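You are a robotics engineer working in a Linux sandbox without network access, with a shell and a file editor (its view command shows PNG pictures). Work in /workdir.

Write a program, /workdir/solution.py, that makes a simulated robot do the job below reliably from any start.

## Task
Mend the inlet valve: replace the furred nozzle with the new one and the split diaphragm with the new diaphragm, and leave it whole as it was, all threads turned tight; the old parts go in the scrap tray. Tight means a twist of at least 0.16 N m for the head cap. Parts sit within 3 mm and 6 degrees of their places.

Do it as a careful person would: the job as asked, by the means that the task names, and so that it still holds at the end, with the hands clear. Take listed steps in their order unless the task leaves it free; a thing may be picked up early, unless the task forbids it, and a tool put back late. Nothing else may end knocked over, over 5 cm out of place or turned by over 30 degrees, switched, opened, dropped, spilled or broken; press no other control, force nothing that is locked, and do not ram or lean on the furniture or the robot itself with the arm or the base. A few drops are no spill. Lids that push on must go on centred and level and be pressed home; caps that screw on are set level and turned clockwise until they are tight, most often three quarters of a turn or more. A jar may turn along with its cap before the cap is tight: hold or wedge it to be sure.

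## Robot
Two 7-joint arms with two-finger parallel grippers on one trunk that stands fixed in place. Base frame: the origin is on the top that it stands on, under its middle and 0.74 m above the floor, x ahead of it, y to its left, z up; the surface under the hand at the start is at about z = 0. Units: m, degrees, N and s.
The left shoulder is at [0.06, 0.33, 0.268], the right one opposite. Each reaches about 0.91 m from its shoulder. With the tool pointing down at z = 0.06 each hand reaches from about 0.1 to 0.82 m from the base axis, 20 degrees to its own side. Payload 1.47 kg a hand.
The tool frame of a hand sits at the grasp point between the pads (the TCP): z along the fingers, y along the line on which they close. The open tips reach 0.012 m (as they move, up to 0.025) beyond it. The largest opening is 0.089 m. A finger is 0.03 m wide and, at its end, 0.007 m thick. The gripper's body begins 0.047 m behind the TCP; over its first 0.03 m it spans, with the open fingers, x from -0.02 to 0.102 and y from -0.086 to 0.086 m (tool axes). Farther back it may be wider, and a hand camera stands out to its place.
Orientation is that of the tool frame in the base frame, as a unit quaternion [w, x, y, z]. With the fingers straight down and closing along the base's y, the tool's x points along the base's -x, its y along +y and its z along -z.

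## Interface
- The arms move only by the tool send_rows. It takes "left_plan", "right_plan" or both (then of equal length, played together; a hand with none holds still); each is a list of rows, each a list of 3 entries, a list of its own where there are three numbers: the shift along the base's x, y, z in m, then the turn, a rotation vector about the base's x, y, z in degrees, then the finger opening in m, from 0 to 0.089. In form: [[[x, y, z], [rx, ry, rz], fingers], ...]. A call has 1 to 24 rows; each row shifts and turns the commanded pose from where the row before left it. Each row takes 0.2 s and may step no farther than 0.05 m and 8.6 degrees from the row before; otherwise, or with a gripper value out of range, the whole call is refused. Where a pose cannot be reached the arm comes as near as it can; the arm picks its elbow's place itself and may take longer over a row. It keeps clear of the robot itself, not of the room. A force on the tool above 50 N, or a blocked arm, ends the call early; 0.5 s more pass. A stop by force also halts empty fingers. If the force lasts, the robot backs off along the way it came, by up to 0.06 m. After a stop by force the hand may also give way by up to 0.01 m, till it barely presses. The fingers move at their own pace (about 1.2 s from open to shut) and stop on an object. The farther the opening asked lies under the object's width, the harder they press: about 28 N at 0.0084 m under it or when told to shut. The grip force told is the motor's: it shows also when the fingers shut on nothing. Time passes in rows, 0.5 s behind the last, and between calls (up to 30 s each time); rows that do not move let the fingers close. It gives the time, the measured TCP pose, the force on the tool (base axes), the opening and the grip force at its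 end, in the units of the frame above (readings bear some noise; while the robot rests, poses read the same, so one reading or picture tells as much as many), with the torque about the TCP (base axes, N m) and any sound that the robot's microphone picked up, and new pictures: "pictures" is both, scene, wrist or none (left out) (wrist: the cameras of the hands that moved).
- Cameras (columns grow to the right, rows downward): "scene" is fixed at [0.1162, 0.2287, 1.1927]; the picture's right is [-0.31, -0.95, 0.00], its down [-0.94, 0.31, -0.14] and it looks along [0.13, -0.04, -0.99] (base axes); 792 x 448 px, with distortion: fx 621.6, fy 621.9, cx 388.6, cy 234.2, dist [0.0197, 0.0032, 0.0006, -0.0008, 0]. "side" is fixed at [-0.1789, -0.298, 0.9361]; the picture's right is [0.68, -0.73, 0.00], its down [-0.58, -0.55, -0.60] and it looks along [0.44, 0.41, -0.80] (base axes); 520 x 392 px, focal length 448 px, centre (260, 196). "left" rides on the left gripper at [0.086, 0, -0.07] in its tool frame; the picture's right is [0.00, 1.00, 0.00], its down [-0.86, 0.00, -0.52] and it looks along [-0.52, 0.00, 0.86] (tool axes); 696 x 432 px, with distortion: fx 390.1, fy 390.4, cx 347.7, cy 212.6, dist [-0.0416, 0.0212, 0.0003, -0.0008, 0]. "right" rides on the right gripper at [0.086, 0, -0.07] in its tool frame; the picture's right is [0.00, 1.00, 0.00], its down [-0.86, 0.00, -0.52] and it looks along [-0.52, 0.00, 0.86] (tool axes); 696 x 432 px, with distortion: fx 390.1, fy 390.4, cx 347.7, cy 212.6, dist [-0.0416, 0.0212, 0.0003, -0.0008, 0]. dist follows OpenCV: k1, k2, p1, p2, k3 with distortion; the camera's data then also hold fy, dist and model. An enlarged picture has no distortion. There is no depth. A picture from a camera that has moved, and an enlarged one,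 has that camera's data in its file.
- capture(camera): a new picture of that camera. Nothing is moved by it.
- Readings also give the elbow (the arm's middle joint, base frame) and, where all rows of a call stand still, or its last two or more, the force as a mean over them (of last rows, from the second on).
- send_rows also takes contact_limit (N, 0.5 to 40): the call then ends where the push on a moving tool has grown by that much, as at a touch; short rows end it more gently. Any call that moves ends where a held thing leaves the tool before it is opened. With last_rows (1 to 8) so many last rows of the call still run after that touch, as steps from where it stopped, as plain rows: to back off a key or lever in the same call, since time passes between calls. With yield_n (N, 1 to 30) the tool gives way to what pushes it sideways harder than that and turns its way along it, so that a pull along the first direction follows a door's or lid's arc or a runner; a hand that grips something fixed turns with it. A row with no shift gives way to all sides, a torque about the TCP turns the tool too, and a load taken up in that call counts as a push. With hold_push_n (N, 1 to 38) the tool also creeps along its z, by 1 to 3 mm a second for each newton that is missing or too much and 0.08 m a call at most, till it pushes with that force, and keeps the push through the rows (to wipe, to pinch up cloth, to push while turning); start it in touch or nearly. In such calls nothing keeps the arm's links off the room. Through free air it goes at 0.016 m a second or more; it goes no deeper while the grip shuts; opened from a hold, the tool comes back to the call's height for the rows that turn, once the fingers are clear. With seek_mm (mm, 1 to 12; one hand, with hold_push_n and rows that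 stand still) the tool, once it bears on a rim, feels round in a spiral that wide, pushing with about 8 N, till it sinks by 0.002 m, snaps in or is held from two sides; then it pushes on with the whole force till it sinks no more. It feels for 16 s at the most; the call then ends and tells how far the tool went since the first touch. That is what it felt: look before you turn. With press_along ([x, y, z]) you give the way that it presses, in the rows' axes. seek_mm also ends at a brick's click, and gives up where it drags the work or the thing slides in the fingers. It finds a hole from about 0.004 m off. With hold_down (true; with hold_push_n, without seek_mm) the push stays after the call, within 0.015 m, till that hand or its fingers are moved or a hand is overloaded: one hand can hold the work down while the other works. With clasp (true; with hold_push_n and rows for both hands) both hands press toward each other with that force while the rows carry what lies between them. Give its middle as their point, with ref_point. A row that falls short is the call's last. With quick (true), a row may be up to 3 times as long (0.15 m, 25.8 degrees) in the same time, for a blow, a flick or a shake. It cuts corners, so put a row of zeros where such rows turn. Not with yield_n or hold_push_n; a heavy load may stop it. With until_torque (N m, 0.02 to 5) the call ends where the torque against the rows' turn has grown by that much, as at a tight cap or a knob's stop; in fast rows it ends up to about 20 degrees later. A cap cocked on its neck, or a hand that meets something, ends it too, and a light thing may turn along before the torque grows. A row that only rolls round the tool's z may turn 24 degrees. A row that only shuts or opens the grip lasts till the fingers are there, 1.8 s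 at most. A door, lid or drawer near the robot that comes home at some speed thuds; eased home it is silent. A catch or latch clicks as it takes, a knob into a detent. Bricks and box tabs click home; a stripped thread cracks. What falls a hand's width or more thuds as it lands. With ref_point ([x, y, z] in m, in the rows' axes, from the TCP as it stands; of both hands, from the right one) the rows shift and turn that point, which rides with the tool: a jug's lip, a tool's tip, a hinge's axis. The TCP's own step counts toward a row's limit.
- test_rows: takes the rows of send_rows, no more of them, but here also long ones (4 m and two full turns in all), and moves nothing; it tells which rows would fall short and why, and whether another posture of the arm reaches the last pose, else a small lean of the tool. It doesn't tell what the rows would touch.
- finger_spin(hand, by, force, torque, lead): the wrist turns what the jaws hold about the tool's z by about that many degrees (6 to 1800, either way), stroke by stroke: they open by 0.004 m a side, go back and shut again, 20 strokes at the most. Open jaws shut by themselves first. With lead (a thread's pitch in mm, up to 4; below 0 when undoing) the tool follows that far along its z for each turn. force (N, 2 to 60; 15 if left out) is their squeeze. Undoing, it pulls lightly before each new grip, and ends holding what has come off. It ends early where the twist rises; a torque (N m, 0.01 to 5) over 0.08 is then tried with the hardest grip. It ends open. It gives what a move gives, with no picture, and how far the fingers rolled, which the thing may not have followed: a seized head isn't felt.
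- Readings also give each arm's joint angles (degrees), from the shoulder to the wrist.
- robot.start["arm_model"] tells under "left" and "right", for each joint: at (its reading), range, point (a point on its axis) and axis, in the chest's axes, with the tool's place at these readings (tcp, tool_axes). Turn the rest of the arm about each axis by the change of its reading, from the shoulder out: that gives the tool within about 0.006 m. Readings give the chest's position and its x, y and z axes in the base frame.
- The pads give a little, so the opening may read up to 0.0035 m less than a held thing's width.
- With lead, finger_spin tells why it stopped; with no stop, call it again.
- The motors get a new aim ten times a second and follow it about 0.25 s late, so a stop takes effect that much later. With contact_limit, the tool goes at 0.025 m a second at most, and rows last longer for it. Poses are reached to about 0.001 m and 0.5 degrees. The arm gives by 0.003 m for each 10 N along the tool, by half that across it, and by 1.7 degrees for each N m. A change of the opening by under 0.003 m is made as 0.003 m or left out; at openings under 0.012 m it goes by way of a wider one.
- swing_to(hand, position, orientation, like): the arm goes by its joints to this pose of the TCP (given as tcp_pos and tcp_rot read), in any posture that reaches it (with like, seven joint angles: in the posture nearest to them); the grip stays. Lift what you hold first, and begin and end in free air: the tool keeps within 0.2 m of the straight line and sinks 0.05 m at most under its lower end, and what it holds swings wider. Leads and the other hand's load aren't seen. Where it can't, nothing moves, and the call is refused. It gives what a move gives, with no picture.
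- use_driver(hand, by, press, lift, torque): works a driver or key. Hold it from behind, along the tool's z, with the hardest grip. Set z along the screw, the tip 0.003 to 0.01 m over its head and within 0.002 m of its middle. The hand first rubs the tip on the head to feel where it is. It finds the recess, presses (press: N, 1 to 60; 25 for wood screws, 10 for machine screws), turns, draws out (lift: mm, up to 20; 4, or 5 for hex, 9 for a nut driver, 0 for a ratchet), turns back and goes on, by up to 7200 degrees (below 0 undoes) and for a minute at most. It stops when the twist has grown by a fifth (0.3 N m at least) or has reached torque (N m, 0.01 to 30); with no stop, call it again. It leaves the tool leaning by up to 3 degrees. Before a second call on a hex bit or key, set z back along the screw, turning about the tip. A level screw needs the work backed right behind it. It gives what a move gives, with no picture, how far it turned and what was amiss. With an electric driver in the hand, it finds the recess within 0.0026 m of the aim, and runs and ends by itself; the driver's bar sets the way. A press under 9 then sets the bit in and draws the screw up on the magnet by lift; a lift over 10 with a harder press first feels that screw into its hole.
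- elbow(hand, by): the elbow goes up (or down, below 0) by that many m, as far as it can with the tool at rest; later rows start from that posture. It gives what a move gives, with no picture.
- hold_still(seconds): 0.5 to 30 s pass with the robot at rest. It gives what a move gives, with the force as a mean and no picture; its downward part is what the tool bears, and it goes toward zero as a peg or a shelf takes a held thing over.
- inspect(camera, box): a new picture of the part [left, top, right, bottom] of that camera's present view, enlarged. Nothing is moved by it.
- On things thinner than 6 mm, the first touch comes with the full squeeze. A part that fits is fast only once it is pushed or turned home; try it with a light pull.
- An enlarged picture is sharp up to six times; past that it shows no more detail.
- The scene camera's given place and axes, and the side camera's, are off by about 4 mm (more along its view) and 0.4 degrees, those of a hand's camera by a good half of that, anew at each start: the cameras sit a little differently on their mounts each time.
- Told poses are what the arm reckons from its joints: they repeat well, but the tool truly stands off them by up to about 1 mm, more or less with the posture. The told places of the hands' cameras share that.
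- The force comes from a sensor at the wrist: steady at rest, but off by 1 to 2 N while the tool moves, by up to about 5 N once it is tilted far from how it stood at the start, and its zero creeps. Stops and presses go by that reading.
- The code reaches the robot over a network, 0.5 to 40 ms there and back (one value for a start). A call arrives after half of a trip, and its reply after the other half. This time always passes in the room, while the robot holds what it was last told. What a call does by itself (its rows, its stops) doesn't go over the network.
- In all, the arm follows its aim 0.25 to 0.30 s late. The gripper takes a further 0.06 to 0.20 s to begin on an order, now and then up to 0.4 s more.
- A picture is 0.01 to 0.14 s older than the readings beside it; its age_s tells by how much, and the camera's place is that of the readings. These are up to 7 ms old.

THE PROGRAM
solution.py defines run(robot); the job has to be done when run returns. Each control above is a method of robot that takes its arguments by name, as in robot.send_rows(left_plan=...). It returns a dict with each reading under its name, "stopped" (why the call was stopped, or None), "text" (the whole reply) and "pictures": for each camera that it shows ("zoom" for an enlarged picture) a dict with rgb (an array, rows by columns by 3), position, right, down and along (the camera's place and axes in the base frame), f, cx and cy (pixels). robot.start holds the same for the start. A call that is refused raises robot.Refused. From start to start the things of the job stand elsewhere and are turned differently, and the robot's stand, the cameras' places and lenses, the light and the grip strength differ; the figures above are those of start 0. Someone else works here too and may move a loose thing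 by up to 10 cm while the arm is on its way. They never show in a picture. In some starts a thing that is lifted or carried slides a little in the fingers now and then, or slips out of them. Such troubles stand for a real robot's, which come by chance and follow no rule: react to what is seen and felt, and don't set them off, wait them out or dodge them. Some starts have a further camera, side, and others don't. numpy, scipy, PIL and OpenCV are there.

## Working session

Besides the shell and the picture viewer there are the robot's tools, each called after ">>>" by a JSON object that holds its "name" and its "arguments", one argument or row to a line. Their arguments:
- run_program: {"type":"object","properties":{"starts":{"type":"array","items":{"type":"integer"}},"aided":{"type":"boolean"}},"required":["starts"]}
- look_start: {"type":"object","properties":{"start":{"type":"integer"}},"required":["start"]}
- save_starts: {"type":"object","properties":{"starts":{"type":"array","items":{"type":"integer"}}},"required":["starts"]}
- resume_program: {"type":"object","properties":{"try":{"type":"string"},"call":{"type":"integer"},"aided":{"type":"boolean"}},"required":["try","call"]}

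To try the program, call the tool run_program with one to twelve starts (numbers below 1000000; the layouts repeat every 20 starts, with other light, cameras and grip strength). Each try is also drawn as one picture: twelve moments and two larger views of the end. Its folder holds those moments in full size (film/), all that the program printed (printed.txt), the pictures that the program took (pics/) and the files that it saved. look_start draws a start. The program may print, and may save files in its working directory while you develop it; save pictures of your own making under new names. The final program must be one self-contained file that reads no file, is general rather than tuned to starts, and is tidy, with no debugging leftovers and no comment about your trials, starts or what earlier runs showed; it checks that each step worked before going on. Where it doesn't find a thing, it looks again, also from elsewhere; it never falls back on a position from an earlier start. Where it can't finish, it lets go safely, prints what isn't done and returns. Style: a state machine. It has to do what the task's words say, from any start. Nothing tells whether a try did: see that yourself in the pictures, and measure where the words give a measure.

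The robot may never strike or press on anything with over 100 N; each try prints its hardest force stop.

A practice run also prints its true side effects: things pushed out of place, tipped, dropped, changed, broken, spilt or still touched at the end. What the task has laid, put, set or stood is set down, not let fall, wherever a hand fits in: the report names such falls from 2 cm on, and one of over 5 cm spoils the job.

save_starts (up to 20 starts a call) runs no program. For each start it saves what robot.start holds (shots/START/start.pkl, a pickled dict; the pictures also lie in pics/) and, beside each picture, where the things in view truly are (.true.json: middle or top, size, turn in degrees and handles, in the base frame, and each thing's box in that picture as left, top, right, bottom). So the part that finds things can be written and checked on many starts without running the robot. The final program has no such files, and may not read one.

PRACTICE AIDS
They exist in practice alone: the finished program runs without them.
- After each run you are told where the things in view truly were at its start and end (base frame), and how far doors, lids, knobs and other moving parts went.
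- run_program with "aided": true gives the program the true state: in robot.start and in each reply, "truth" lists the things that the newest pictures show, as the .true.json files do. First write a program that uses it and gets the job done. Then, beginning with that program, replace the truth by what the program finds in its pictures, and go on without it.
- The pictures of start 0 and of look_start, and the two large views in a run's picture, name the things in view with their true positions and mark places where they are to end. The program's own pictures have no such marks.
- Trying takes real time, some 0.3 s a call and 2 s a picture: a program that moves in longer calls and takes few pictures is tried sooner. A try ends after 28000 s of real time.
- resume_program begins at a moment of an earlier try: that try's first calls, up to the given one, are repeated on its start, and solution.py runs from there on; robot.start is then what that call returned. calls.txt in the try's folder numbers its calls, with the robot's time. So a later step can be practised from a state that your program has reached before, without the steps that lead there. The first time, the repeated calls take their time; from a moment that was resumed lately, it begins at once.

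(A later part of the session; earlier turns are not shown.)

```bash
cd /workdir; cat dev/tail.py dev/mk.sh dev/lg.sh dev/v.py dev/lib.py dev/sub.py dev/t21.py; ls runs/018_start22
```

```text
# ======== development logging (not part of the final program)
import time as _time, traceback as _tb, functools as _ft, pickle as _pk
_log = open('log.txt', 'w', buffering=1)
_print = print
np.set_printoptions(precision=1, suppress=True, linewidth=200)
_S = dict(t=0.0, truth={}, depth=0, job=None, t0=_time.process_time(), n=0, tt={})
def L(*a): _print(f"{_S['t']:6.1f} c{_S['n']:<4d}{_time.process_time()-_S['t0']:4.0f}s", '  ' * _S['depth'], *a, file=_log)
def print(*a): L('PRINT', *a); _print(f"[{_S['t']:.0f}]", *a)
class _Spy:
    def __init__(s, r): s._r = r; s.start = r.start; s.Refused = r.Refused; s._see(r.start)
    def _see(s, rep):
        _S['t'] = rep.get('time_s', _S['t'])
        _S['text'] = rep.get('text', '')
        t = rep.get('truth')
        if t:
            for x in (t['things'] if isinstance(t, dict) else t):
                if 'centre' in x: _S['truth'][x['name']] = x; _S['tt'][x['name']] = _S['n']
        if rep.get('stopped') and not any(x in rep['stopped'] for x in ('as much as', 'it sank and', 'torque grew')): L('STOP', rep['stopped'])
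        for k in rep:
            if 'fall short' in k: L('SHORT', k, rep[k], {q: v for q, v in rep.items() if q not in (k, 'text', 'pictures', 'stopped', 'truth')})
        snd = [k for k in rep if 'sound' in k or 'heard' in k]
        for k in snd: L('SOUND', k, rep[k])
    def __getattr__(s, name):
        f = getattr(s._r, name)
        def g(**k):
            _S['n'] += 1
            rep = f(**k); s._see(rep); return rep
        return g
def _err(part, pose):
    t = _S['truth'].get(part.name)
    if t is None or pose is None: return 'no truth'
    m = apply(pose, part.shape.middle)
    stale = '' if _S['n'] - _S['tt'][part.name] < 1 else f" (old {_S['n'] - _S['tt'][part.name]})"
    return f"err {(m - t['centre']) * 1000} tilt {angle(pose[:3, 2], Z):.0f}/{t.get('tilt')} yaw {heading(pose[:3, 0]):.1f}|{heading(pose[:3, 2]):.0f}/{t['yaw']}{stale}"
def _wrap(cls, name, post=None, pre=None):
    f = getattr(cls, name)
    @_ft.wraps(f)
    def g(*a, **k):
        if pre: pre(*a, **k)
        _S['depth'] += 1
        try: r = f(*a, **k)
        finally: _S['depth'] -= 1
        if post: post(r, *a, **k)
        return r
    setattr(cls, name, g)
_fits = []
_enc = {}
def _sh(shape):
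    if id(shape) not in _enc: _enc[id(shape)] = (shape, [(type(x).__name__, x.__dict__) for x in shape.solids])
    return _enc[id(shape)][1]
def _pfit(r, s, shape, pose, views, slack, *a, **k):
    _S['fit'] = s; s.k = len(_fits)
    _fits.append(dict(n=_S['n'], t=_S['t'], shape=_sh(shape), start=pose, pose=s.pose, slack=slack, axes=s.axes, support=s.support, scene=[(_sh(x), q) for x, q in s.scene], truth=dict(_S['truth']),
        views=[dict(key=int(v.rgb.sum()), pose=v.pose, tint=v.tint, screen=[(_sh(x), q) for x, q in v.screen]) for v in views]))
_wrap(Fit, '__init__', _pfit)
def _F(): f = _S['fit']; return f"#{f.k} sup {f.support:.2f} share {f.share:.2f} merit {getattr(f, 'merit', -1):.2f} moved {f.offset * f.slack}"
def _plook(v, h, *a, **k): v.t = _S['t']
_wrap(Hand, 'look', _plook)
def _pol(h, pose): return f"{h.side} p={pose[:3, 3] * 1000} az,spin,lean={h.arm.polar(pose)[[0, 3, 4, 5]].round()}"
def _verr():
    b = _S['job'].bench; t = _S.get('V')
    return f"valve err {(b.valve.pose[:2, 3] - t) * 1000} yaw {heading(b.valve.pose[:3, 0]):.2f}" if t is not None else ''
def _ploc(r, b, th, views):
    if th is b.valve and 'head cap' in _S['truth']: _S['V'] = np.round(np.array(_S['truth']['head cap']['centre'][:2]) / 0.005) * 0.005
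    L('locate', th.name, r, None if th.pose is None else th.pose[:2, 3] * 1000, _verr() if th is b.valve and r else '')
_wrap(Bench, 'locate', _ploc)
_wrap(Hand, 'calibrate', lambda r, h, v: L('calibrate', h.side, _F(), h.tint * 100))
_wrap(Bench, 'examine', lambda r, b, p, pt: L('examined', p.name, r, _F(), _err(p, p.pose)), lambda b, p, pt: L('examine', p.name, pt * 1000))
_wrap(Hand, 'can_follow', lambda r, h, p, *a: r or L('cannot', _pol(h, p[-1])))
_wrap(Fitter, 'best_place', lambda r, f, h, p: L('place', _pol(h, r @ inverse(h.hold))))
_wrap(Fitter, 'choose', lambda r, f, p, g: L('choose', p.name, None if r[1] is None else _pol(r[0], r[1]) + f" hold {apply(inverse(r[1]), p.middle) * 1000} pitch {angle(r[1][:3, 2], -p.pose[:3, 2]):.0f}"))
_wrap(Fitter, 'sight_seat', lambda r, f, h, p: L('sight_seat', p.name, _F(), _verr()))
_wrap(Fitter, 'sight_loose', lambda r, f, h, p: L('sight_loose', p.name, _F(), _err(p, p.pose)))
_wrap(Fitter, 'sight_load', lambda r, f, h: L('sight_load', h.load.name, _F(), _err(h.load, h.pose @ h.hold), '' if h.hold is _S['hold'] else '| CHANGED from ' + _err(h.load, h.pose @ _S['hold'])), lambda f, h: _S.__setitem__('hold', h.hold))
def _pcs(r, b, p, v):
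    f, h = _fits[-2], _fits[-1]
    L('seated', p.name, p.fitted, 'SUSPECT' if p.suspect else '', f"#{len(_fits) - 2} sup {f['support']:.2f} merit {_S['merit']:.2f} host {h['support']:.2f}/{_S['fit'].share:.2f}", 'off', (f['pose'] - h['pose'] @ p.seat.pose)[:2, 3] * 1000, (f['pose'] - f['start'])[:2, 3] * 1000, _err(p, f['pose']))
_wrap(Bench, 'check_seat', _pcs)
_wrap(Bench, 'sighting', lambda r, *a, **k: (_S.__setitem__('merit', r.merit), _fits[-1].update(merit=r.merit, name=a[1].name, colour=a[1].colour)))
def _pse(h):
    if not h.settled and _S.get('state') is State.TIGHTEN: _S['want'] = True
_wrap(Hand, 'settle', lambda r, h: _S.pop('want', 0) and _S.setdefault('T', []).append((round(_S['job'].fitter.turns_in(_S['job'].bench.cap), 2), int(h.width > 0.055), float(h.torque[2]))), _pse)
_wrap(Fitter, 'tighten', lambda r, f, c: L('torques', ' '.join(f"{a}{'o' if b else ':'}{c * 100:.0f}" for a, b, c in _S.pop('T'))))
_wrap(Hand, 'close_on', lambda r, h, p: p.name == 'head cap' and _S.get('quiet') or L('closed', p.name, f'w={h.width * 1000:.1f} F={h.force}'))
_wrap(Hand, 'feel', lambda r, h, g, *a: L('feel', r, 'left', (h.pose[:3, 3] - g[:3, 3]) * 1000, 'F', h.force, _pol(h, h.pose)))
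def _ptw(r, f, h, g, a, b, *x, **k): _S['quiet'] = True; r and L('twist', round(a), round(b), r, f'T={h.torque[2]:.3f} F={h.force} turns={f.turns_in(f.bench.cap):.2f}')
_wrap(Fitter, 'twist', _ptw)
_wrap(Hand, 'seek', lambda r, h, d: L('seek', h.pose[:3, 3] * 1000, 'F', h.force, _S['text'][-260:].replace('\n', ' ') if _VERBOSE else ''))
def _snap(job, key):
    b = job.bench
    d = dict(start=_S['start'], n=_S['n'], V=_S.get('V'), bare=b.bare, thread=job.fitter.thread.name,
             things=[{k: v for k, v in t.__dict__.items() if k in ('pose', 'fitted', 'measured', 'suspect')} for t in b.things],
             hands=[{**{k: v for k, v in h.__dict__.items() if k in ('aim', 'opening', 'mount', 'tint', 'hold')}, 'load': h.load and h.load.name} for h in b.hands])
    _snaps[_S['n']] = _snaps[key] = d
_snaps = {}
def run(robot):
    spy = _Spy(robot)
    if _RESUME:
        d = _pk.load(open(f'/workdir/runs/{_RESUME[0]}/snaps.pkl', 'rb'))[_RESUME[1]]
        spy.start = d['start']; _S['V'] = d['V']; _S['n'] = d['n']
    _S['start'] = {k: v for k, v in spy.start.items() if k != 'pictures'}
    _S['start']['pictures'] = {k: spy.start['pictures'][k] for k in ('left', 'right')}
    job = _S['job'] = Job(spy)
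    if _RESUME:
        b = job.bench; b.bare = d['bare']; rep = spy.hold_still(seconds=0.5); job.surveyed = True; job.fitter.thread = Thread[d['thread']]
        for t, x in zip(b.things + b.hands, d['things'] + d['hands']): t.__dict__.update(x)
        for h in b.hands: h.note(rep); h.load = next((p for p in b.parts if p.name == h.load), None)
    for st, act in list(job.actions.items()):
        def g(th, st=st, act=act):
            L('==', st.name, th.name); _S['quiet'] = False; _S['state'] = st; _snap(job, f'{st.name} {th.name}')
            if _STOP and _STOP(st, th): raise KeyboardInterrupt
            try: return act(th)
            except Trouble:
                if 'fit' in _S: L('last fit', _F())
                raise
        job.actions[st] = g
    try: job.run()
    except KeyboardInterrupt: pass
    except Exception: L(_tb.format_exc()); _print(_tb.format_exc()[-600:])
    import resource; L('rss', resource.getrusage(0).ru_maxrss // 1024)
    _pk.dump(_fits, open('fits.pkl', 'wb')); _pk.dump(_snaps, open('snaps.pkl', 'wb'))
_RESUME = _STOP = None
_VERBOSE = False
#!/bin/bash
cd /workdir; cat src/p[1-9]*.py > solution.py; [ "$1" = final ] || cat dev/tail.py $1 >> solution.py; python3 -c "import ast;ast.parse(open('solution.py').read())"
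#!/bin/bash
# usage: lg.sh run from-pattern lines
sed -n "/${2:-.}/,\$p" /workdir/runs/$1/log.txt | sed 's/merit -1.00 //; s/  */ /g; s/az,spin,lean/a/; s/ -\?0\.\([] ]\)/ 0\1/g' | cut -c1-${4:-190} | head -${3:-50}
exec(open('/workdir/dev/lib.py').read())
ims=[]; R=None
for a in sys.argv[1:]:
    if '_' in a: R=Rec(a)
    else: r=R[int(a)]; ims+=show(r,tag=f"{R.d[-8:]} #{a} t={r['t']} {r['support']:.2f}")
mont(ims,4 if len(ims)>3 else len(ims))
import sys, json, glob, pickle, time, os
import numpy as np, cv2
src=''.join(open(f).read() for f in sorted(glob.glob('/workdir/src/p[1-9]*.py')))
exec(compile(src,'solution','exec'),globals())
np.set_printoptions(precision=2,suppress=True,linewidth=170)
def pic(f):
    c=json.load(open(f[:-4]+'.json')); c['rgb']=cv2.imread(f)[:,:,::-1].copy(); return c
def load(run,n):
    return pic(glob.glob(f'/workdir/runs/{run}*/pics/{n:03d}_*.png')[0])
def draw(view,scene,sc=1.0,gamma=1.0,occ=None):
    im=(255*(view.rgb[:,:,::-1]/255.)**gamma).astype(np.uint8)
    im=cv2.resize(im,None,fx=sc,fy=sc,interpolation=cv2.INTER_CUBIC)
    for shape,pose in scene:
        m=apply(pose,shape.middle)
        try: p,_=shape.edges(apply(inverse(pose),view.eye),max(5/sc/view.scale(m),0.0002))
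        except ValueError: continue
        p=apply(pose,p); ok=view.shows(p,scene if occ is None else occ)
        for u,v in (view.project(p[ok])+0.5)*sc-0.5:
            cv2.circle(im,(int(u*16),int(v*16)),10,(0,255,0),-1,cv2.LINE_AA,4)
    return im
def mont(ims,cols,f='/tmp/a.png'):
    h=max(i.shape[0] for i in ims); w=max(i.shape[1] for i in ims)
    ims=[cv2.copyMakeBorder(i,0,h-i.shape[0],0,w-i.shape[1],0) for i in ims]
    while len(ims)%cols: ims.append(ims[0]*0)
    cv2.imwrite(f,np.vstack([np.hstack(ims[i:i+cols]) for i in range(0,len(ims),cols)]))
def rel(a,b):
    return np.r_[(b[:3,3]-a[:3,3])*1000,turn_between(a,b)]
def survey_dir(n): return f'/workdir/runs/{"011" if n<10 else "012"}_start{n}'
def truth(n):
    T={}
    for f in glob.glob(f'/workdir/shots/{n}/pics/*.true.json'):
        for t in json.load(open(f))['things']:
            if 'centre' in t or t['name'] not in T: T[t['name']]=t
    return T
NOM=shift(0.086,0,-0.070)@turn(Y,-31.13)@turn(Z,90)
TOLD={'left':shift(0.0857,0.0003,-0.0702)@turn(Y,-31.13)@turn(Z,90),'right':shift(0.0857,0.0003,-0.0707)@turn(Y,-31.13)@turn(Z,90)}
_m={}
def mount(n,h):
    if (n,h) not in _m:
        fs=sorted(glob.glob(f'{survey_dir(n)}/pics/*_{h}.png'))[:3]
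        f=Fit(fingers(0.0888),np.eye(4),[View(pic(x),NOM) for x in fs],(8,8,8,.3,.3,.3))
        _m[n,h]=inverse(f.pose)@NOM
    return _m[n,h]
def cview(p,n,h,g=None):
    tcp=View(p).pose@inverse(TOLD[h])
    v=View(p,tcp@mount(n,h),[] if g is None else [(fingers(g),tcp)]); v.tcp=tcp
    return v
def escore(view,shape,pose,scene,sig_mm):
    m=apply(pose,shape.middle); sc=view.scale(m)
    p,t=shape.edges(apply(inverse(pose),view.eye),max(4/sc,0.0005))
    if not len(p): return 0
    p,t=apply(pose,p),t@pose[:3,:3].T
    ok=view.shows(p,list(scene)+[(shape,pose)]); p,t=p[ok],t[ok]
    if len(p)<3: return 0
    px=view.project(p); a=unit(view.project(p+1e-4*t)-px); n=np.column_stack([-a[:,1],a[:,0]])
    d=np.column_stack([2*n[:,0]**2-1,2*n.prod(1)])
    s=max(0.8,sig_mm*MM*sc); o=np.arange(-np.ceil(3*s),np.ceil(3*s)+1)
    f=sample(view.edges,px[:,None]+o[:,None]*n[:,None])
    e=np.maximum(2*np.einsum('nmi,ni->nm',f,d)-np.hypot(f[...,0],f[...,1]),0)
    return (np.minimum((e*np.exp(-.5*(o/s)**2)).sum(1),0.8)-0.25).sum()
def tune(make,P,items,sweeps=((0.8,1.0),(0.4,0.4),(0.25,0.15)),slack=(2,2,2,.3,.3,.3),fixed=()):
    """items: list of [view,pose,scene]"""
    for sig,st in sweeps:
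        for it in items:
            if slack: it[1]=Fit(make(**P),it[1],[it[0]],it[3] if len(it)>3 else slack,it[2]).pose
        for k in P:
            if k in fixed: continue
            vals=P[k]+st*np.arange(-3,4)
            sc=[sum(escore(it[0],make(**{**P,k:x}),it[1],it[2],sig) for it in items) for x in vals]
            P[k]=round(float(vals[np.argmax(np.array(sc)-0.01*np.abs(np.arange(-3,4)))]),2)
        print(P,round(max(sc)),flush=True)
    return P
_truth=truth
def truth(n):
    T=_truth(n)
    for k,nm,x,y,a in ((0,'leaflet',.519,.473,-89),(0,'spares block',.267,.379,-100),(6,'leaflet',.521,.479,-74),(2,'spares block',.172,.263,-117),(4,'spares block',.198,-.029,-95),(5,'spares block',.267,.333,-66),(11,'spares block',.294,.161,-89),(12,'spares block',.305,.164,-81),(15,'spares block',.189,.075,-127),(16,'spares block',.233,.2,-63),(18,'spares block',.266,.246,-63)):
        if k==n: T[nm]={'centre':[x,y,0],'yaw':a}
    if 'centre' not in T['scrap tray']: T['scrap tray']['centre']=T['scrap tray']['top']
    return T
def tpose(t): return shift(*t['centre'][:2])@turn(Z,t['yaw'])
def sviews(n):
    out=[]
    for h in ('left','right'):
        for f in sorted(glob.glob(f'{survey_dir(n)}/pics/*_{h}.png'))[:3]: out.append(cview(pic(f),n,h,0.0888))
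    return out

def tinted(vs):
    for grp in (vs[:len(vs)//2],vs[len(vs)//2:]):
        t=np.median(np.vstack([v.tones[v.unscreened][::7] for v in grp]),0)[:2]
        for v in grp: v.tint=t
    return vs

def _mk(enc):
    out=[]
    for n,d in enc:
        o=object.__new__({'Box':Box,'Round':Round}[n]); o.__dict__.update(d); out.append(o)
    return Shape(*out)
class Rec:
    def __init__(s,run):
        s.d=sorted(glob.glob(f'/workdir/runs/{run}*'))[-1] if not run.startswith('/') else run
        s.f=pickle.load(open(s.d+'/fits.pkl','rb'))
        kf=s.d+'/keys.pkl'
        if not os.path.exists(kf): pickle.dump({int(cv2.imread(f).sum()):f for f in glob.glob(s.d+'/pics/*.png')},open(kf,'wb'))
        s.keys=pickle.load(open(kf,'rb'))
    def __getitem__(s,k):
        r=dict(s.f[k]); r['shape']=_mk(r['shape']); r['scene']=[(_mk(x),q) for x,q in r['scene']]
        r['views']=[View(pic(s.keys[v['key']]),v['pose'],[(_mk(x),q) for x,q in v['screen']],v['tint']) for v in r['views']]
        r['frame']=np.eye(4); r['frame'][:3,:3]=r['axes']
        return r
def show(r,pose=None,sc=0.6,gamma=0.7,tag=''):
    out=[]
    for v in r['views']:
        sp=[(r['shape'],r['pose'] if pose is None else pose)]
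        im=draw(v,sp,sc,gamma,sp+r['scene']); cv2.putText(im,tag,(3,14),0,0.5,(0,255,255),1); out.append(im)
    return out
def restore(run,key):
    d=pickle.load(open(sorted(glob.glob(f'/workdir/runs/{run}*'))[-1]+'/snaps.pkl','rb'))[key]
    class R: Refused=Trouble
    r=R(); r.start=d['start']; job=Job(r); b=job.bench; b.bare=d['bare']
    for t,x in zip(b.things+b.hands,d['things']+d['hands']): t.__dict__.update(x)
    for h in b.hands: h.pose=h.aim; h.load=next((p for p in b.parts if p.name==h.load),None)
    return job
def sub(p,*pairs):
    p='/workdir/'+p; s=open(p).read()
    for a,b in pairs:
        assert a in s,(p,a)
        s=s.replace(a,b)
    open(p,'w').write(s)
exec(open('/workdir/dev/lib.py').read())
for run in sys.argv[1:]:
  for st,nm,goal in (('PULL_PIN','pin','table'),('LIFT_FLOAT','float','table'),('LIFT_CAP','cap','table'),('SCRAP_DIAPHRAGM','old_diaphragm','tray'),('LIFT_RING','ring','table'),('SCRAP_NOZZLE','old_nozzle','tray')):
    job=restore(run,st); b=job.bench; f=job.fitter; p=getattr(b,nm); t0=time.time()
    g=getattr(f,goal+'_places')(p); t1=time.time(); h,tool,c=f.choose(p,g)
    print(st,f'{t1-t0:.1f} {time.time()-t1:.1f}s',len(grasps(p)[0]),round(c,2),'' if tool is None else (h.side,h.arm.polar(tool),apply(inverse(tool),p.middle)*1000))
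calls.txt
film
film.png
fits.pkl
log.txt
pics
printed.txt
snaps.pkl
solution.py
```

```bash
cd /workdir; for s in 27 31 37 26; do echo "--- $s"; grep -n "seated\|PRINT" runs/018_start$s/log.txt | sed 's/  */ /g' | cut -c1-220; done
```

```text
--- 27
75: 472.7 c294 66s seated new nozzle True #57 sup 0.93 merit 0.93 host 0.69/0.78 off [0.1 0.1] [-0.1 0.1] err [-0.9 0. -0.5] tilt 0/0 yaw 0.1|0/80.0
84: 500.4 c314 68s seated seat ring True #62 sup 0.91 merit 0.91 host 0.87/0.67 off [-0.1 -0.3] [-0.2 -0.3] err [0.1 0.6 0. ] tilt 0/0 yaw 0.1|0/-75.0
90: 510.1 c317 70s PRINT Could not fit the new diaphragm: the right hand cannot reach its goal.
99: 538.7 c337 72s seated new diaphragm True SUSPECT #67 sup 0.87 merit 0.87 host 0.87/0.85 off [-1.1 -0.6] [-0.1 0.2] err [-2.7 -0.8 -0.5] tilt 0/0 yaw 0.1|0/-80.0
101: 538.7 c337 72s PRINT Could not fit the new diaphragm: the new diaphragm does not sit right.
126: 621.6 c395 80s seated seat ring True #78 sup 0.91 merit 0.91 host 0.86/0.66 off [-0.1 -0.4] [-0. -0.3] err [-0. 0.6 0. ] tilt 0/0 yaw 0.1|0/-62.0
135: 643.9 c414 81s seated new diaphragm True #83 sup 0.94 merit 0.94 host 0.92/0.74 off [-0.3 -0.2] [-0.6 0.5] err [-0.2 0.5 -0.5] tilt 0/0 yaw 0.1|0/-80.0
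144: 684.8 c436 85s seated head cap True #88 sup 0.72 merit 0.70 host 0.00/0.00 off [0.3 0.6] [0.3 0.6] err [0.3 0. 1. ] tilt 0/0 yaw 0.1|0/92.0
160: 908.3 c577 88s seated float arm True SUSPECT #95 sup 0.97 merit 0.97 host 0.00/0.00 off [ 3. -0.9] [ 3. -0.9] err [-0. -1.2 0.1] tilt 0/0 yaw -87.6|0/-87.0
162: 908.3 c577 88s PRINT Could not fit the float arm: the float arm does not sit right.
179: 962.4 c616 90s seated float arm True #103 sup 0.94 merit 0.94 host 0.64/0.27 off [ 0.2 -0.9] [-0.1 -1.1] err [ 0.7 -1.1 0.1] tilt 0/0 yaw -90.4|0/-90.0
188: 994.5 c636 92s seated pivot pin True #108 sup 0.72 merit 0.72 host 0.81/0.80 off [ 1.1 -0.1] [1.6 0.2] err [ 1. -0.4 0. ] tilt 90/94 yaw -0.1|-0/-89.0
190:1003.9 c644 92s seated float arm True #113 sup 0.87 merit 0.87 host 0.63/0.93 off [ 0.5 -0.4] [0.7 0.3] err [-0.2 -0.2 0.1] tilt 0/0 yaw -89.9|0/-90.0
191:1003.9 c644 93s seated pivot pin True #115 sup 0.78 merit 0.78 host 0.76/0.97 off [ 0.2 -0.1] [1. 0.2] err [ 0.4 -0.1 0. ] tilt 90/94 yaw 0.5|1/-89.0
192:1011.4 c646 93s PRINT The valve is mended.
--- 31
50: 352.3 c216 50s PRINT Could not put the split diaphragm in the scrap tray: the split diaphragm is not where it was.
91: 498.2 c317 67s seated new nozzle True #68 sup 0.95 merit 0.95 host 0.77/0.78 off [-0.3 -0.1] [-0.4 -0.3] err [-0.4 -0.6 -0.5] tilt 0/0 yaw -0.1|0/33.0
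100: 532.5 c338 69s seated seat ring True #73 sup 0.87 merit 0.87 host 0.86/0.66 off [0.5 0.2] [0.1 0.2] err [ 0.1 -0.2 0. ] tilt 0/0 yaw -0.1|0/-105.0
109: 556.9 c357 71s seated new diaphragm True SUSPECT #78 sup 0.82 merit 0.82 host 0.93/0.74 off [1. 1.1] [0.9 1.2] err [ 0.1 0.3 -0.5] tilt 0/0 yaw -0.1|0/52.0
111: 556.9 c357 71s PRINT Could not fit the new diaphragm: the new diaphragm does not sit right.
128: 605.7 c395 73s seated new diaphragm True #86 sup 0.90 merit 0.90 host 0.91/0.74 off [-0.3 0.5] [0. 0.5] err [-0.1 -0.4 -0.5] tilt 0/0 yaw -0.1|0/51.0
137: 646.8 c417 79s seated head cap True #91 sup 0.81 merit 0.81 host 0.00/0.00 off [ 0. -0.9] [ 0. -0.9] err [ 0.2 -0.4 1. ] tilt 0/0 yaw -0.1|0/-88.0
151: 848.3 c554 81s seated float arm True #97 sup 0.96 merit 0.96 host 0.67/0.44 off [-0.2 -0.5] [-0.4 -0.2] err [-0.1 -0.6 0.1] tilt 0/0 yaw -90.2|0/-90.0
160: 881.6 c574 83s seated pivot pin True #102 sup 0.73 merit 0.73 host 0.78/0.80 off [1.2 0.5] [2. 0.4] err [0.8 0.3 0. ] tilt 90/94 yaw -0.3|-0/-90.0
162: 891.2 c582 83s seated float arm True #107 sup 0.88 merit 0.88 host 0.61/0.88 off [ 0.3 -0.3] [ 0.5 -1.1] err [-0. -1.1 0.1] tilt 0/0 yaw -90.3|0/-90.0
163: 891.2 c582 83s seated pivot pin True #109 sup 0.61 merit 0.61 host 0.75/0.97 off [0.9 0.5] [1.5 0. ] err [ 0.4 -0.2 0. ] tilt 90/94 yaw -0.7|-1/-90.0
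164: 898.8 c584 83s PRINT The valve is mended.
--- 37
13: 43.0 c31 26s PRINT Could not find the new nozzle: the right hand cannot reach its goal.
22: 79.0 c40 30s PRINT Could not find the new diaphragm: the right hand cannot reach its goal.
28: 79.0 c41 30s PRINT Could not find the new diaphragm: the right hand cannot reach its goal.
34: 79.0 c42 30s PRINT Could not find the new diaphragm: the right hand cannot reach its goal.
40: 79.0 c43 30s PRINT Could not find the new diaphragm: the right hand cannot reach its goal.
105: 469.0 c282 60s seated new nozzle True #56 sup 0.92 merit 0.92 host 0.63/0.79 off [-0.1 -0.2] [-0.1 -0.1] err [ 0. 0.1 -0.5] tilt 0/0 yaw 0.1|0/-63.0
114: 502.9 c302 62s seated seat ring True #61 sup 0.90 merit 0.90 host 0.87/0.67 off [-0. 0.4] [0.1 0.3] err [ 0. -0.5 0. ] tilt 0/0 yaw 0.1|0/-89.0
123: 530.5 c321 65s seated new diaphragm True SUSPECT #66 sup 0.85 merit 0.85 host 0.93/0.74 off [1. 0.9] [0.9 0.7] err [ 0.2 0.3 -0.5] tilt 0/0 yaw 0.1|0/30.0
125: 530.5 c321 65s PRINT Could not fit the new diaphragm: the new diaphragm does not sit right.
142: 573.9 c358 67s seated new diaphragm True #74 sup 0.92 merit 0.92 host 0.91/0.74 off [ 0.5 -0.4] [0.4 0. ] err [ 0.1 0.2 -0.5] tilt 0/0 yaw 0.1|0/29.0
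151: 613.4 c378 74s seated head cap True #79 sup 0.72 merit 0.72 host 0.00/0.00 off [-0.2 -0.5] [-0.2 -0.5] err [0.2 0. 1. ] tilt 0/0 yaw 0.1|0/-84.0
165: 820.0 c519 78s seated float arm True #85 sup 0.96 merit 0.96 host 0.50/0.30 off [-0. -1.] [-0.4 -0.7] err [ 0.5 -0.7 0.1] tilt 0/0 yaw -90.2|0/-90.0
174: 853.1 c539 80s seated pivot pin True #90 sup 0.73 merit 0.73 host 0.82/0.79 off [ 1.7 -0.3] [ 2. -0.1] err [ 0.9 -0.3 0. ] tilt 90/94 yaw -0.2|-0/-88.0
176: 863.6 c547 80s seated float arm True #95 sup 0.89 merit 0.89 host 0.64/0.88 off [ 0.1 -0.4] [ 0.9 -0.5] err [ 0.1 -0.6 0.1] tilt 0/0 yaw -89.7|0/-90.0
177: 863.6 c547 80s seated pivot pin True #97 sup 0.73 merit 0.73 host 0.75/0.97 off [1.3 0.2] [1.9 0. ] err [ 0.7 -0.3 0. ] tilt 90/94 yaw -0.6|-1/-88.0
178: 871.4 c549 80s PRINT The valve is mended.
--- 26
77: 464.9 c277 67s seated new nozzle True #57 sup 0.94 merit 0.94 host 0.68/0.78 off [-1. -0.1] [-0.9 -0. ] err [-1.5 -0.5 -0.5] tilt 0/0 yaw 0.4|0/140.0
88: 514.7 c302 70s seated seat ring True #63 sup 0.95 merit 0.95 host 0.78/0.74 off [ 0.6 -0.1] [-0.3 -0.7] err [-0.5 0.3 0. ] tilt 0/0 yaw 0.4|0/-91.0
97: 541.6 c321 74s seated new diaphragm True #68 sup 0.94 merit 0.94 host 0.89/0.75 off [0.2 0.3] [0.1 0.5] err [ 0.3 0.6 -0.5] tilt 0/0 yaw 0.4|0/75.0
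101: 556.7 c325 84s PRINT Could not fit the head cap: the head cap is not where it was.
113: 614.2 c357 99s seated head cap True #80 sup 0.71 merit 0.71 host 0.00/0.00 off [-0.5 0.2] [-0.5 0.2] err [-0.5 0.2 1. ] tilt 0/0 yaw 0.4|0/-178.0
129: 838.4 c500 102s seated float arm True SUSPECT #87 sup 0.97 merit 0.97 host 0.45/0.31 off [-3.6 -0.6] [-4.3 0.1] err [-0.5 -0.1 0.1] tilt 0/0 yaw -92.1|0/-92.0
131: 838.4 c500 102s PRINT Could not fit the float arm: the float arm does not sit right.
150: 894.3 c540 104s seated float arm True #96 sup 0.98 merit 0.98 host 0.67/0.28 off [-2. -0.9] [-2.1 -0.9] err [-0.1 -0.6 0.1] tilt 0/0 yaw -90.4|0/-91.0
159: 927.5 c560 106s seated pivot pin True #101 sup 0.74 merit 0.74 host 0.71/0.80 off [1.3 0.2] [1.3 0. ] err [0.1 0.1 0. ] tilt 90/94 yaw 0.4|0/-92.0
161: 937.2 c568 107s seated float arm True #106 sup 0.85 merit 0.85 host 0.38/1.00 off [-1.5 -0.6] [-1.3 0. ] err [0.5 0.1 0.1] tilt 0/0 yaw -90.8|0/-91.0
162: 937.2 c568 107s seated pivot pin True #108 sup 0.61 merit 0.52 host 0.63/0.99 off [0.9 0.1] [0.7 0.3] err [-0.4 0.3 0. ] tilt 90/94 yaw 0.3|0/-92.0
163: 945.6 c570 107s PRINT The valve is mended.
```

```bash
cd /workdir; for s in 20 21 22 23 28 29 38 39; do echo "--- $s"; grep -n "seated\|PRINT" runs/018_start$s/log.txt | sed 's/  */ /g' | cut -c1-200; done
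```

```text
--- 20
13: 42.2 c31 26s PRINT Could not find the new nozzle: the right hand cannot reach its goal.
22: 77.7 c40 28s PRINT Could not find the new diaphragm: the right hand cannot reach its goal.
89: 491.7 c294 62s seated new nozzle True #57 sup 0.95 merit 0.95 host 0.61/0.72 off [-1. 0.6] [-1.1 0.5] err [-0.3 -0.1 -0.5] tilt 0/0 yaw -0.2|0/-95.0
98: 523.3 c314 64s seated seat ring True #62 sup 0.90 merit 0.90 host 0.71/0.68 off [ 0.6 -0.5] [-0.1 -0.7] err [-0.5 -1.2 0. ] tilt 0/0 yaw -0.2|0/-90.0
104: 532.1 c317 66s PRINT Could not fit the new diaphragm: the right hand cannot reach its goal.
110: 532.1 c318 66s PRINT Could not fit the new diaphragm: the right hand cannot reach its goal.
116: 532.1 c319 67s PRINT Could not fit the new diaphragm: the right hand cannot reach its goal.
122: 532.1 c320 68s PRINT Could not fit the new diaphragm: the right hand cannot reach its goal.
128: 532.1 c321 69s PRINT Could not fit the new diaphragm: the right hand cannot reach its goal.
134: 532.1 c322 71s PRINT Could not fit the new diaphragm: the right hand cannot reach its goal.
135: 532.1 c322 71s PRINT Not done: fit the new diaphragm; fit the head cap; fit the float arm; fit the pivot pin; tighten the head cap.
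--- 21
75: 424.5 c271 57s seated new nozzle True #56 sup 0.93 merit 0.93 host 0.71/0.78 off [-0.4 -0.3] [-0.2 -0.2] err [-0.2 -0.5 -0.5] tilt 0/0 yaw -0.2|0/89.0
84: 442.9 c281 59s PRINT Could not fit the seat ring: the seat ring slipped out of the fingers.
86: 445.6 c285 59s seated seat ring False #59 sup 0.23 merit 0.23 host 0.89/0.66 off [-0.5 2.1] [-0.1 1.9] err [-92.2 134.7 122. ] tilt 0/0 yaw -0.2|0/179.0 (old 1)
99: 501.8 c325 68s seated seat ring True #70 sup 0.92 merit 0.86 host 0.91/0.67 off [0.6 0.1] [ 0.2 -0. ] err [-0.7 -0.3 0. ] tilt 0/0 yaw -0.2|0/-122.0
108: 526.7 c344 70s seated new diaphragm True #75 sup 0.90 merit 0.90 host 0.86/0.75 off [-0.2 -0. ] [-0.2 -0. ] err [-0.8 -1.3 -0.5] tilt 0/0 yaw -0.2|0/-100.0
117: 566.3 c364 77s seated head cap True #80 sup 0.77 merit 0.69 host 0.00/0.00 off [-0.4 -0.3] [-0.4 -0.3] err [ 0.1 -0.1 1. ] tilt 0/0 yaw -0.2|0/-89.0
131: 779.6 c501 80s seated float arm True #86 sup 0.95 merit 0.95 host 0.00/0.00 off [ 0.2 -0.6] [ 0.2 -0.6] err [ 0.5 -1.7 -0.9] tilt 0/0 yaw -90.2|0/-90.0
140: 810.4 c521 82s seated pivot pin True #91 sup 0.77 merit 0.77 host 0.81/0.80 off [ 0.9 -0.7] [ 2. -0.5] err [0.5 0.4 0. ] tilt 90/93 yaw 0.3|0/-91.0
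142: 820.5 c529 82s seated float arm True #96 sup 0.85 merit 0.85 host 0.64/0.93 off [ 0.7 -0.6] [ 1.6 -1.2] err [-0.7 -1.4 0.1] tilt 0/0 yaw -90.1|0/-90.0
143: 820.5 c529 83s seated pivot pin True #98 sup 0.76 merit 0.76 host 0.75/0.97 off [ 0.4 -0.7] [ 1.7 -1. ] err [ 0.2 -0.2 0. ] tilt 90/93 yaw -0.1|-0/-91.0
144: 827.8 c531 83s PRINT The valve is mended.
--- 22
27: 183.3 c110 43s PRINT Could not find the new diaphragm: the new diaphragm is nowhere to be seen.
44: 279.5 c176 49s PRINT Could not find the new diaphragm: the new diaphragm is nowhere to be seen.
61: 390.2 c247 56s PRINT Could not find the new diaphragm: the new diaphragm is nowhere to be seen.
78: 509.2 c318 67s PRINT Could not find the new diaphragm: the new diaphragm is nowhere to be seen.
95: 615.4 c389 74s PRINT Could not find the new diaphragm: the new diaphragm is nowhere to be seen.
112: 736.3 c462 84s PRINT Could not find the new diaphragm: the new diaphragm is nowhere to be seen.
113: 741.2 c463 84s PRINT Not done: put the furred nozzle in the scrap tray; put the split diaphragm in the scrap tray; fit the new nozzle; fit the new diaphragm; tighten the head cap.
--- 23
77: 447.7 c284 63s seated new nozzle True #57 sup 0.92 merit 0.92 host 0.81/0.78 off [ 0. -0.1] [ 0.3 -0.2] err [-0.9 -1. -0.5] tilt 0/0 yaw -0.3|0/-37.0
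86: 484.1 c306 65s seated seat ring True #62 sup 0.92 merit 0.92 host 0.89/0.66 off [0.4 0.1] [0.2 0.4] err [-0.9 -0.5 0. ] tilt 0/0 yaw -0.3|0/-90.0
95: 509.8 c325 68s seated new diaphragm True #67 sup 0.84 merit 0.84 host 0.90/0.74 off [ 0.5 -0.6] [ 0.3 -0.8] err [-1.3 -0.2 -0.5] tilt 0/0 yaw -0.3|0/-110.0
104: 552.3 c347 74s seated head cap True #72 sup 0.73 merit 0.73 host 0.00/0.00 off [-0.1 0.1] [-0.1 0.1] err [-1.1 0.4 1. ] tilt 0/0 yaw -0.3|0/2.0
118: 757.2 c484 78s seated float arm True #78 sup 0.98 merit 0.98 host 0.50/0.33 off [0.3 0. ] [0.7 0.6] err [-1.2 0.9 0.1] tilt 0/0 yaw -90.0|0/-90.0
127: 788.5 c504 79s seated pivot pin True #83 sup 0.73 merit 0.73 host 0.77/0.80 off [ 1.1 -0. ] [1.7 0. ] err [-0.3 0.2 0. ] tilt 90/93 yaw -0.3|-0/-89.0
129: 797.6 c512 80s seated float arm True #88 sup 0.92 merit 0.92 host 0.64/0.89 off [ 0.7 -0.4] [ 0.6 -0.3] err [-1.1 -0.2 0.1] tilt 0/0 yaw -90.3|0/-90.0
130: 797.6 c512 80s seated pivot pin True #90 sup 0.79 merit 0.79 host 0.79/0.97 off [ 0.7 -0.1] [1. 0.1] err [-1. 0. 0.] tilt 90/93 yaw -0.8|-1/-89.0
131: 805.4 c514 80s PRINT The valve is mended.
--- 28
13: 76.2 c36 27s PRINT Could not find the new nozzle: the right hand cannot reach its goal.
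19: 78.5 c41 28s PRINT Could not find the new nozzle: the right hand cannot reach its goal.
25: 80.8 c46 28s PRINT Could not find the new nozzle: the right hand cannot reach its goal.
31: 83.1 c51 28s PRINT Could not find the new nozzle: the right hand cannot reach its goal.
37: 85.4 c56 28s PRINT Could not find the new nozzle: the right hand cannot reach its goal.
43: 87.7 c61 28s PRINT Could not find the new nozzle: the right hand cannot reach its goal.
44: 99.9 c64 28s PRINT Not done: put the furred nozzle in the scrap tray; put the split diaphragm in the scrap tray; fit the new nozzle; fit the new diaphragm; tighten the head cap.
--- 29
75: 427.2 c270 59s seated new nozzle True #56 sup 0.87 merit 0.87 host 0.67/0.71 off [-0.2 -0.5] [-0.2 -0.3] err [-1. -0.6 -0.5] tilt 0/0 yaw -0.1|0/94.0
84: 461.4 c291 61s seated seat ring True #61 sup 0.93 merit 0.93 host 0.93/0.67 off [ 0.2 -0.2] [ 0.1 -0. ] err [-0.6 -0.4 0. ] tilt 0/0 yaw -0.1|0/-91.0
90: 473.1 c294 64s PRINT Could not fit the new diaphragm: the left hand cannot reach its goal.
96: 473.1 c295 65s PRINT Could not fit the new diaphragm: the left hand cannot reach its goal.
102: 473.1 c296 67s PRINT Could not fit the new diaphragm: the left hand cannot reach its goal.
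108: 473.1 c297 69s PRINT Could not fit the new diaphragm: the left hand cannot reach its goal.
119: 534.5 c323 72s seated new diaphragm True #67 sup 0.93 merit 0.93 host 0.94/0.65 off [-0.9 -0.1] [-1.8 0.3] err [-0.4 -0.2 -0.5] tilt 0/0 yaw -0.1|0/129.0
128: 576.5 c343 85s seated head cap True #72 sup 0.79 merit 0.68 host 0.00/0.00 off [ 0.5 -0.5] [ 0.5 -0.5] err [-0.2 0.1 1. ] tilt 0/0 yaw -0.1|0/-86.0
144: 788.5 c484 88s seated float arm True #79 sup 0.97 merit 0.97 host 0.67/0.26 off [-0.6 -0.9] [-0.8 -0.7] err [-0.4 -1.1 0.1] tilt 0/0 yaw -90.5|0/-91.0
153: 821.1 c504 91s seated pivot pin True #84 sup 0.64 merit 0.64 host 0.79/0.79 off [0.2 0.3] [0.5 0.3] err [-0.1 0. 0. ] tilt 90/94 yaw 0.1|0/-95.0
155: 831.1 c512 91s seated float arm True #89 sup 0.88 merit 0.88 host 0.66/0.87 off [-0.4 0.1] [-0.3 0.4] err [0. 0. 0.1] tilt 0/0 yaw -90.7|0/-91.0
156: 831.1 c512 91s seated pivot pin True #91 sup 0.79 merit 0.79 host 0.78/0.97 off [0.6 0.2] [0.8 0.6] err [0.3 0.1 0. ] tilt 90/94 yaw -0.4|-0/-95.0
157: 838.8 c514 91s PRINT The valve is mended.
--- 38
75: 458.2 c278 68s seated new nozzle True #57 sup 0.94 merit 0.94 host 0.67/0.78 off [0.1 0.3] [0.3 0.2] err [-1.1 0.8 -0.5] tilt 0/0 yaw 0.4|0/1.0
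84: 488.9 c298 71s seated seat ring True #62 sup 0.97 merit 0.97 host 0.89/0.74 off [ 0.1 -0.4] [ 0.1 -0.5] err [-0. 0.2 0. ] tilt 0/0 yaw 0.4|0/-90.0
93: 513.4 c317 72s seated new diaphragm True #67 sup 0.79 merit 0.79 host 0.87/0.75 off [0.2 0.1] [ 0.2 -0.1] err [-1.6 1.2 -1.5] tilt 0/5 yaw 0.4|0/3.0
97: 526.2 c322 78s PRINT Could not fit the head cap: the head cap is not where it was.
109: 581.4 c355 90s seated head cap True #79 sup 0.82 merit 0.80 host 0.00/0.00 off [-0.1 0.3] [-0.1 0.3] err [-0.1 0.5 1. ] tilt 0/0 yaw 0.4|0/-45.0
123: 794.9 c494 93s seated float arm True #85 sup 0.96 merit 0.96 host 0.00/0.00 off [-0.3 -0.2] [-0.3 -0.2] err [-0.6 0.7 0.1] tilt 0/0 yaw -90.0|0/-90.0
132: 830.0 c515 95s seated pivot pin True #90 sup 0.72 merit 0.72 host 0.84/0.80 off [ 1.2 -0.2] [ 1.7 -0.6] err [0.9 0.2 0. ] tilt 90/94 yaw 0.5|0/-90.0
134: 839.4 c523 96s seated float arm True #95 sup 0.88 merit 0.88 host 0.68/0.93 off [ 0.3 -0.1] [ 0.3 -0.1] err [-0.6 0.7 0.1] tilt 0/0 yaw -89.7|0/-90.0
135: 839.4 c523 96s seated pivot pin True #97 sup 0.76 merit 0.76 host 0.79/0.98 off [ 0.5 -0.5] [ 0.8 -0.7] err [0.1 0.3 0. ] tilt 90/94 yaw 1.0|1/-90.0
136: 846.5 c525 96s PRINT The valve is mended.
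--- 39
27: 120.5 c64 38s PRINT Could not put the float arm aside: no grip suits the float arm as it lies.
33: 120.5 c64 38s PRINT Could not put the float arm aside: no grip suits the float arm as it lies.
39: 120.5 c64 39s PRINT Could not put the float arm aside: no grip suits the float arm as it lies.
45: 120.5 c64 39s PRINT Could not put the float arm aside: no grip suits the float arm as it lies.
51: 120.5 c64 40s PRINT Could not put the float arm aside: no grip suits the float arm as it lies.
57: 120.5 c64 40s PRINT Could not put the float arm aside: no grip suits the float arm as it lies.
58: 131.1 c66 40s PRINT Not done: put the furred nozzle in the scrap tray; put the split diaphragm in the scrap tray; fit the new nozzle; fit the new diaphragm; fit the pivot pin; tighten the head cap
```

```bash
cd /workdir; dev/lg.sh 018_start27 "FIT new diaphragm" 18 230; echo; dev/lg.sh 018_start38 "FIT new diaphragm" 40 330; cat runs/018_start38/printed.txt
```

```text
 500.4 c314 68s == FIT new diaphragm
 500.4 c314 70s choose new diaphragm right p=[197.4 279.6 36.5] a=[ 77. -91. -8. 10.] hold [12.7 0 24.7] pitch 30
 510.1 c317 70s SHORT right hand would fall short row 11, 12, 13, 14, 15, 16, 17, 18, 19, 20, 21 (row 11: the arm is stretched; short by 0.02 m and 1.0 degrees; no clear posture reaches the last pose from here; it does with the to
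 510.1 c317 70s cannot right p=[192.6 289.2 85.3] a=[ 78. -92. -8. 10.]
 510.1 c317 70s last fit #63 sup 0.87 share 0.67 moved [-0. 0 0. 0 0. 0]
 510.1 c317 70s PRINT Could not fit the new diaphragm: the right hand cannot reach its goal.
 510.1 c317 70s == FIT new diaphragm
 510.1 c317 71s choose new diaphragm left p=[206.9 283.5 39. ] a=[-18. 22. -36. 16.] hold [16.3 0 22.7] pitch 60
 519.0 c322 71s sight_loose new diaphragm #64 sup 0.76 share 1.00 merit 0.69 moved [-1.2 -1.2 0 0. 0 1. ] err [-1.2 -1.3 -0.9] tilt 39/38 yaw 165.3|154/-88.0
 524.0 c325 71s closed new diaphragm w=10.1 F=[ 0.4 0.3 -0.2]
 525.4 c326 71s place left p=[341. 79. 172.9] a=[-42. 63. -54. 27.]
 530.1 c330 71s sight_seat new diaphragm #65 sup 0.91 share 0.78 moved [-1.8 -1.8 0 0. 0 0. ] valve err [-1.6 -2. ] yaw 0.11
 530.1 c331 72s sight_load new diaphragm #66 sup 0.84 share 0.97 moved [-0. 0 -0.3 0 -0.1 0 ] err [-2.3 -1.1 0.4] tilt 0/1 yaw 164.7|43/-80.0 
 535.0 c333 72s feel True left [0.7 0.5 3.6] F [0.7 0.3 0.1] left p=[339.8 77.7 173.5] a=[-42. 63. -54. 27.]
 538.7 c337 72s seated new diaphragm True SUSPECT #67 sup 0.87 merit 0.87 host 0.87/0.85 off [-1.1 -0.6] [-0.1 0.2] err [-2.7 -0.8 -0.5] tilt 0/0 yaw 0.1|0/-80.0
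 538.7 c337 72s last fit #68 sup 0.87 share 0.85 moved [1. 0.8 0 0. 0 0. ]
 538.7 c337 72s PRINT Could not fit the new diaphragm: the new diaphragm does not sit right.
 538.7 c337 72s == PUT_ASIDE new diaphragm

 488.9 c298 71s == FIT new diaphragm
 488.9 c298 72s choose new diaphragm left p=[282.3 271. 50.9] a=[-15. 0 0. 15.] hold [ 9.4 0 24.9] pitch 15
 493.9 c302 72s sight_loose new diaphragm #64 sup 0.91 share 1.00 merit 0.91 moved [-0.5 0 0. 0 0. 0 ] err [-0.6 0.3 -0.5] tilt 0/0 yaw -164.8|0/18.0
 499.0 c305 72s closed new diaphragm w=10.5 F=[0.2 0.1 0.3]
 500.1 c306 72s place left p=[327.6 127. 173.9] a=[-37. 7. -2. 15.]
 504.4 c310 72s sight_seat new diaphragm #65 sup 0.88 share 0.91 moved [ 0.3 -0.4 0 0. 0 0. ] valve err [0.2 0.3] yaw 0.39
 504.4 c311 72s sight_load new diaphragm #66 sup 0.82 share 0.87 moved [-0.4 0 2.1 0 0.1 0 ] err [-1.7 1.9 -2.3] tilt 1/1 yaw -179.7|166/2.0 | CHANGED from err [-0.9 1.5 -0.4] tilt 0/1 yaw -179.7|171/2.0
 509.4 c313 72s feel True left [-0.6 0.3 2.3] F [-0.5 0.3 0.8] left p=[328.2 126.4 175.1] a=[-37. 7. -2. 15.]
 513.4 c317 72s seated new diaphragm True #67 sup 0.79 merit 0.79 host 0.87/0.75 off [0.2 0.1] [ 0.2 -0.1] err [-1.6 1.2 -1.5] tilt 0/5 yaw 0.4|0/3.0
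 513.4 c317 72s == FIT head cap
 513.4 c317 78s choose head cap left p=[202.6 602.4 31.8] a=[62. -2. 0 0.] hold [0. 0 2.2] pitch 0
 526.2 c322 78s last fit #69 sup 0.08 share 1.00 merit 0.00 moved [ 3.1 -2.2 0 0. 0 0. ]
 526.2 c322 78s PRINT Could not fit the head cap: the head cap is not where it was.
 526.2 c322 78s == FIND head cap
 529.6 c326 78s examine head cap [276.1 647. 25.5]
 536.9 c334 83s examined head cap True #75 sup 0.84 share 1.00 merit 0.84 moved [ 2.8 -0.1 -5.4 0 0.1 0 ] err [-0.3 0.1 0.6] tilt 0/0 yaw -14.6|0/15.0
 536.9 c334 83s == FIT head cap
 536.9 c334 89s choose head cap left p=[275.7 646.1 31.8] a=[ 56. -41. 0 0.] hold [0. 0 2.2] pitch 0
 551.6 c338 89s sight_loose head cap #76 sup 0.82 share 1.00 merit 0.53 moved [-0. 0 0. 0 0. 0] err [-0.3 0.1 0.6] tilt 0/0 yaw -14.6|0/15.0
 556.6 c341 89s closed head cap w=50.8 F=[ 0 -0.2 0.6]
 557.8 c342 89s place left p=[330.2 125.4 154.2] a=[-37. -8. 0 -0.]
 566.0 c347 90s sight_seat head cap #77 sup 0.88 share 0.86 moved [-0.2 -0.1 0 0. 0 0. ] valve err [0. 0.2] yaw 0.39
 566.0 c348 90s sight_load head cap #78 sup 0.76 share 0.85 moved [-0.3 -0.1 0.5 0 -0. 0 ] err [-0.2 0.2 0.3] tilt 0/0 yaw -74.5|126/-45.0 
 577.3 c351 90s feel True left [-0.1 0.2 3.3] F [0. 0.4 0.9] left p=[329.9 125.4 154.5] a=[-37. -8. 0 -0.]
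 581.4 c355 90s seated head cap True #79 sup 0.82 merit 0.80 host 0.00/0.00 off [-0.1 0.3] [-0.1 0.3] err [-0.1 0.5 1. ] tilt 0/0 yaw 0.4|0/-45.0
 581.4 c355 90s == TIGHTEN head cap
 586.3 c359 92s sight_seat head cap #81 sup 0.75 share 1.00 moved [-0.5 0.2 0 0. 0 0. ] valve err [-0.5 0.4] yaw 0.39
 594.3 c365 92s closed head cap w=50.8 F=[0.5 0.5 1.1]
 743.9 c456 92s twist 45 -45 True T=-0.110 F=[0.1 0.7 1.2] turns=3.94
 760.1 c473 92s torques 0.0o0 0.0o0 0.25:-2 0.25o0 0.5:-1 0.5o0 0.75:-1 0.75o-1 1.0:-4 1.0o0 1.25:-3 1.25o-1 1.5:-4 1.5o0 1.75:-4 1.75o-1 2.0:-3 2.0o-1 2.25:-4 2.25o-2 2.5:-4 2.5o-1 2.75:-3 2.75o0 3.0:-1 3.0o0 3.25:-4 3.25o-1 3.5:0 3.5o-1 3.75:0 3.75o-1 3.94:-11 3.94:5 3.95:11 3.95:14 3.96:16 3.96:19 3.97:19 3.98:24
 760.1 c473 92s == FIT float arm
 760.1 c473 92s choose float arm left p=[327.5 468.5 43.3] a=[27. 63. 0 0.] hold [49. 0 6.2] pitch 0
 768.9 c478 93s sight_loose float arm #82 sup 0.99 share 0.66 merit 0.99 moved [-0. 0 0. 0 0. 0.2] err [-0.8 -0.5 0.1] tilt 0/0 yaw -89.5|0/-90.0
 773.8 c481 93s closed float arm w=53.9 F=[-0.1 0.2 1. ]
 775.0 c482 93s place left p=[330.6 -21.6 153.3] a=[-52. 143. 0 0.]
 783.2 c487 93s sight_seat float arm #83 sup 0.75 share 0.51 moved [0.3 0.4 0 0. 0 0. ] valve err [-0.2 0.8] yaw 0.39
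 783.2 c488 93s sight_load float arm #84 sup 0.86 share 0.48 moved [ 0 0.1 -1.4 0 1. 0 ] err [-0.3 0.4 0.9] tilt 0/0 yaw -89.6|53/-90.0 
 790.9 c490 93s feel True left [ 0.1 0 3.2] F [0.1 0.1 1.4] left p=[330.9 -21.2 153.5] a=[-52. 143. 0 0.]
 794.9 c494 93s seated float arm True #85 sup 0.96 merit 0.96 host 0.00/0.00 off [-0.3 -0.2] [-0.3 -0.2] err [-0.6 0.7 0.1] tilt 0/0 yaw -90.0|0/-90.0
 794.9 c494 93s == FIT pivot pin
[526] Could not fit the head cap: the head cap is not where it was.
[846] The valve is mended.
```

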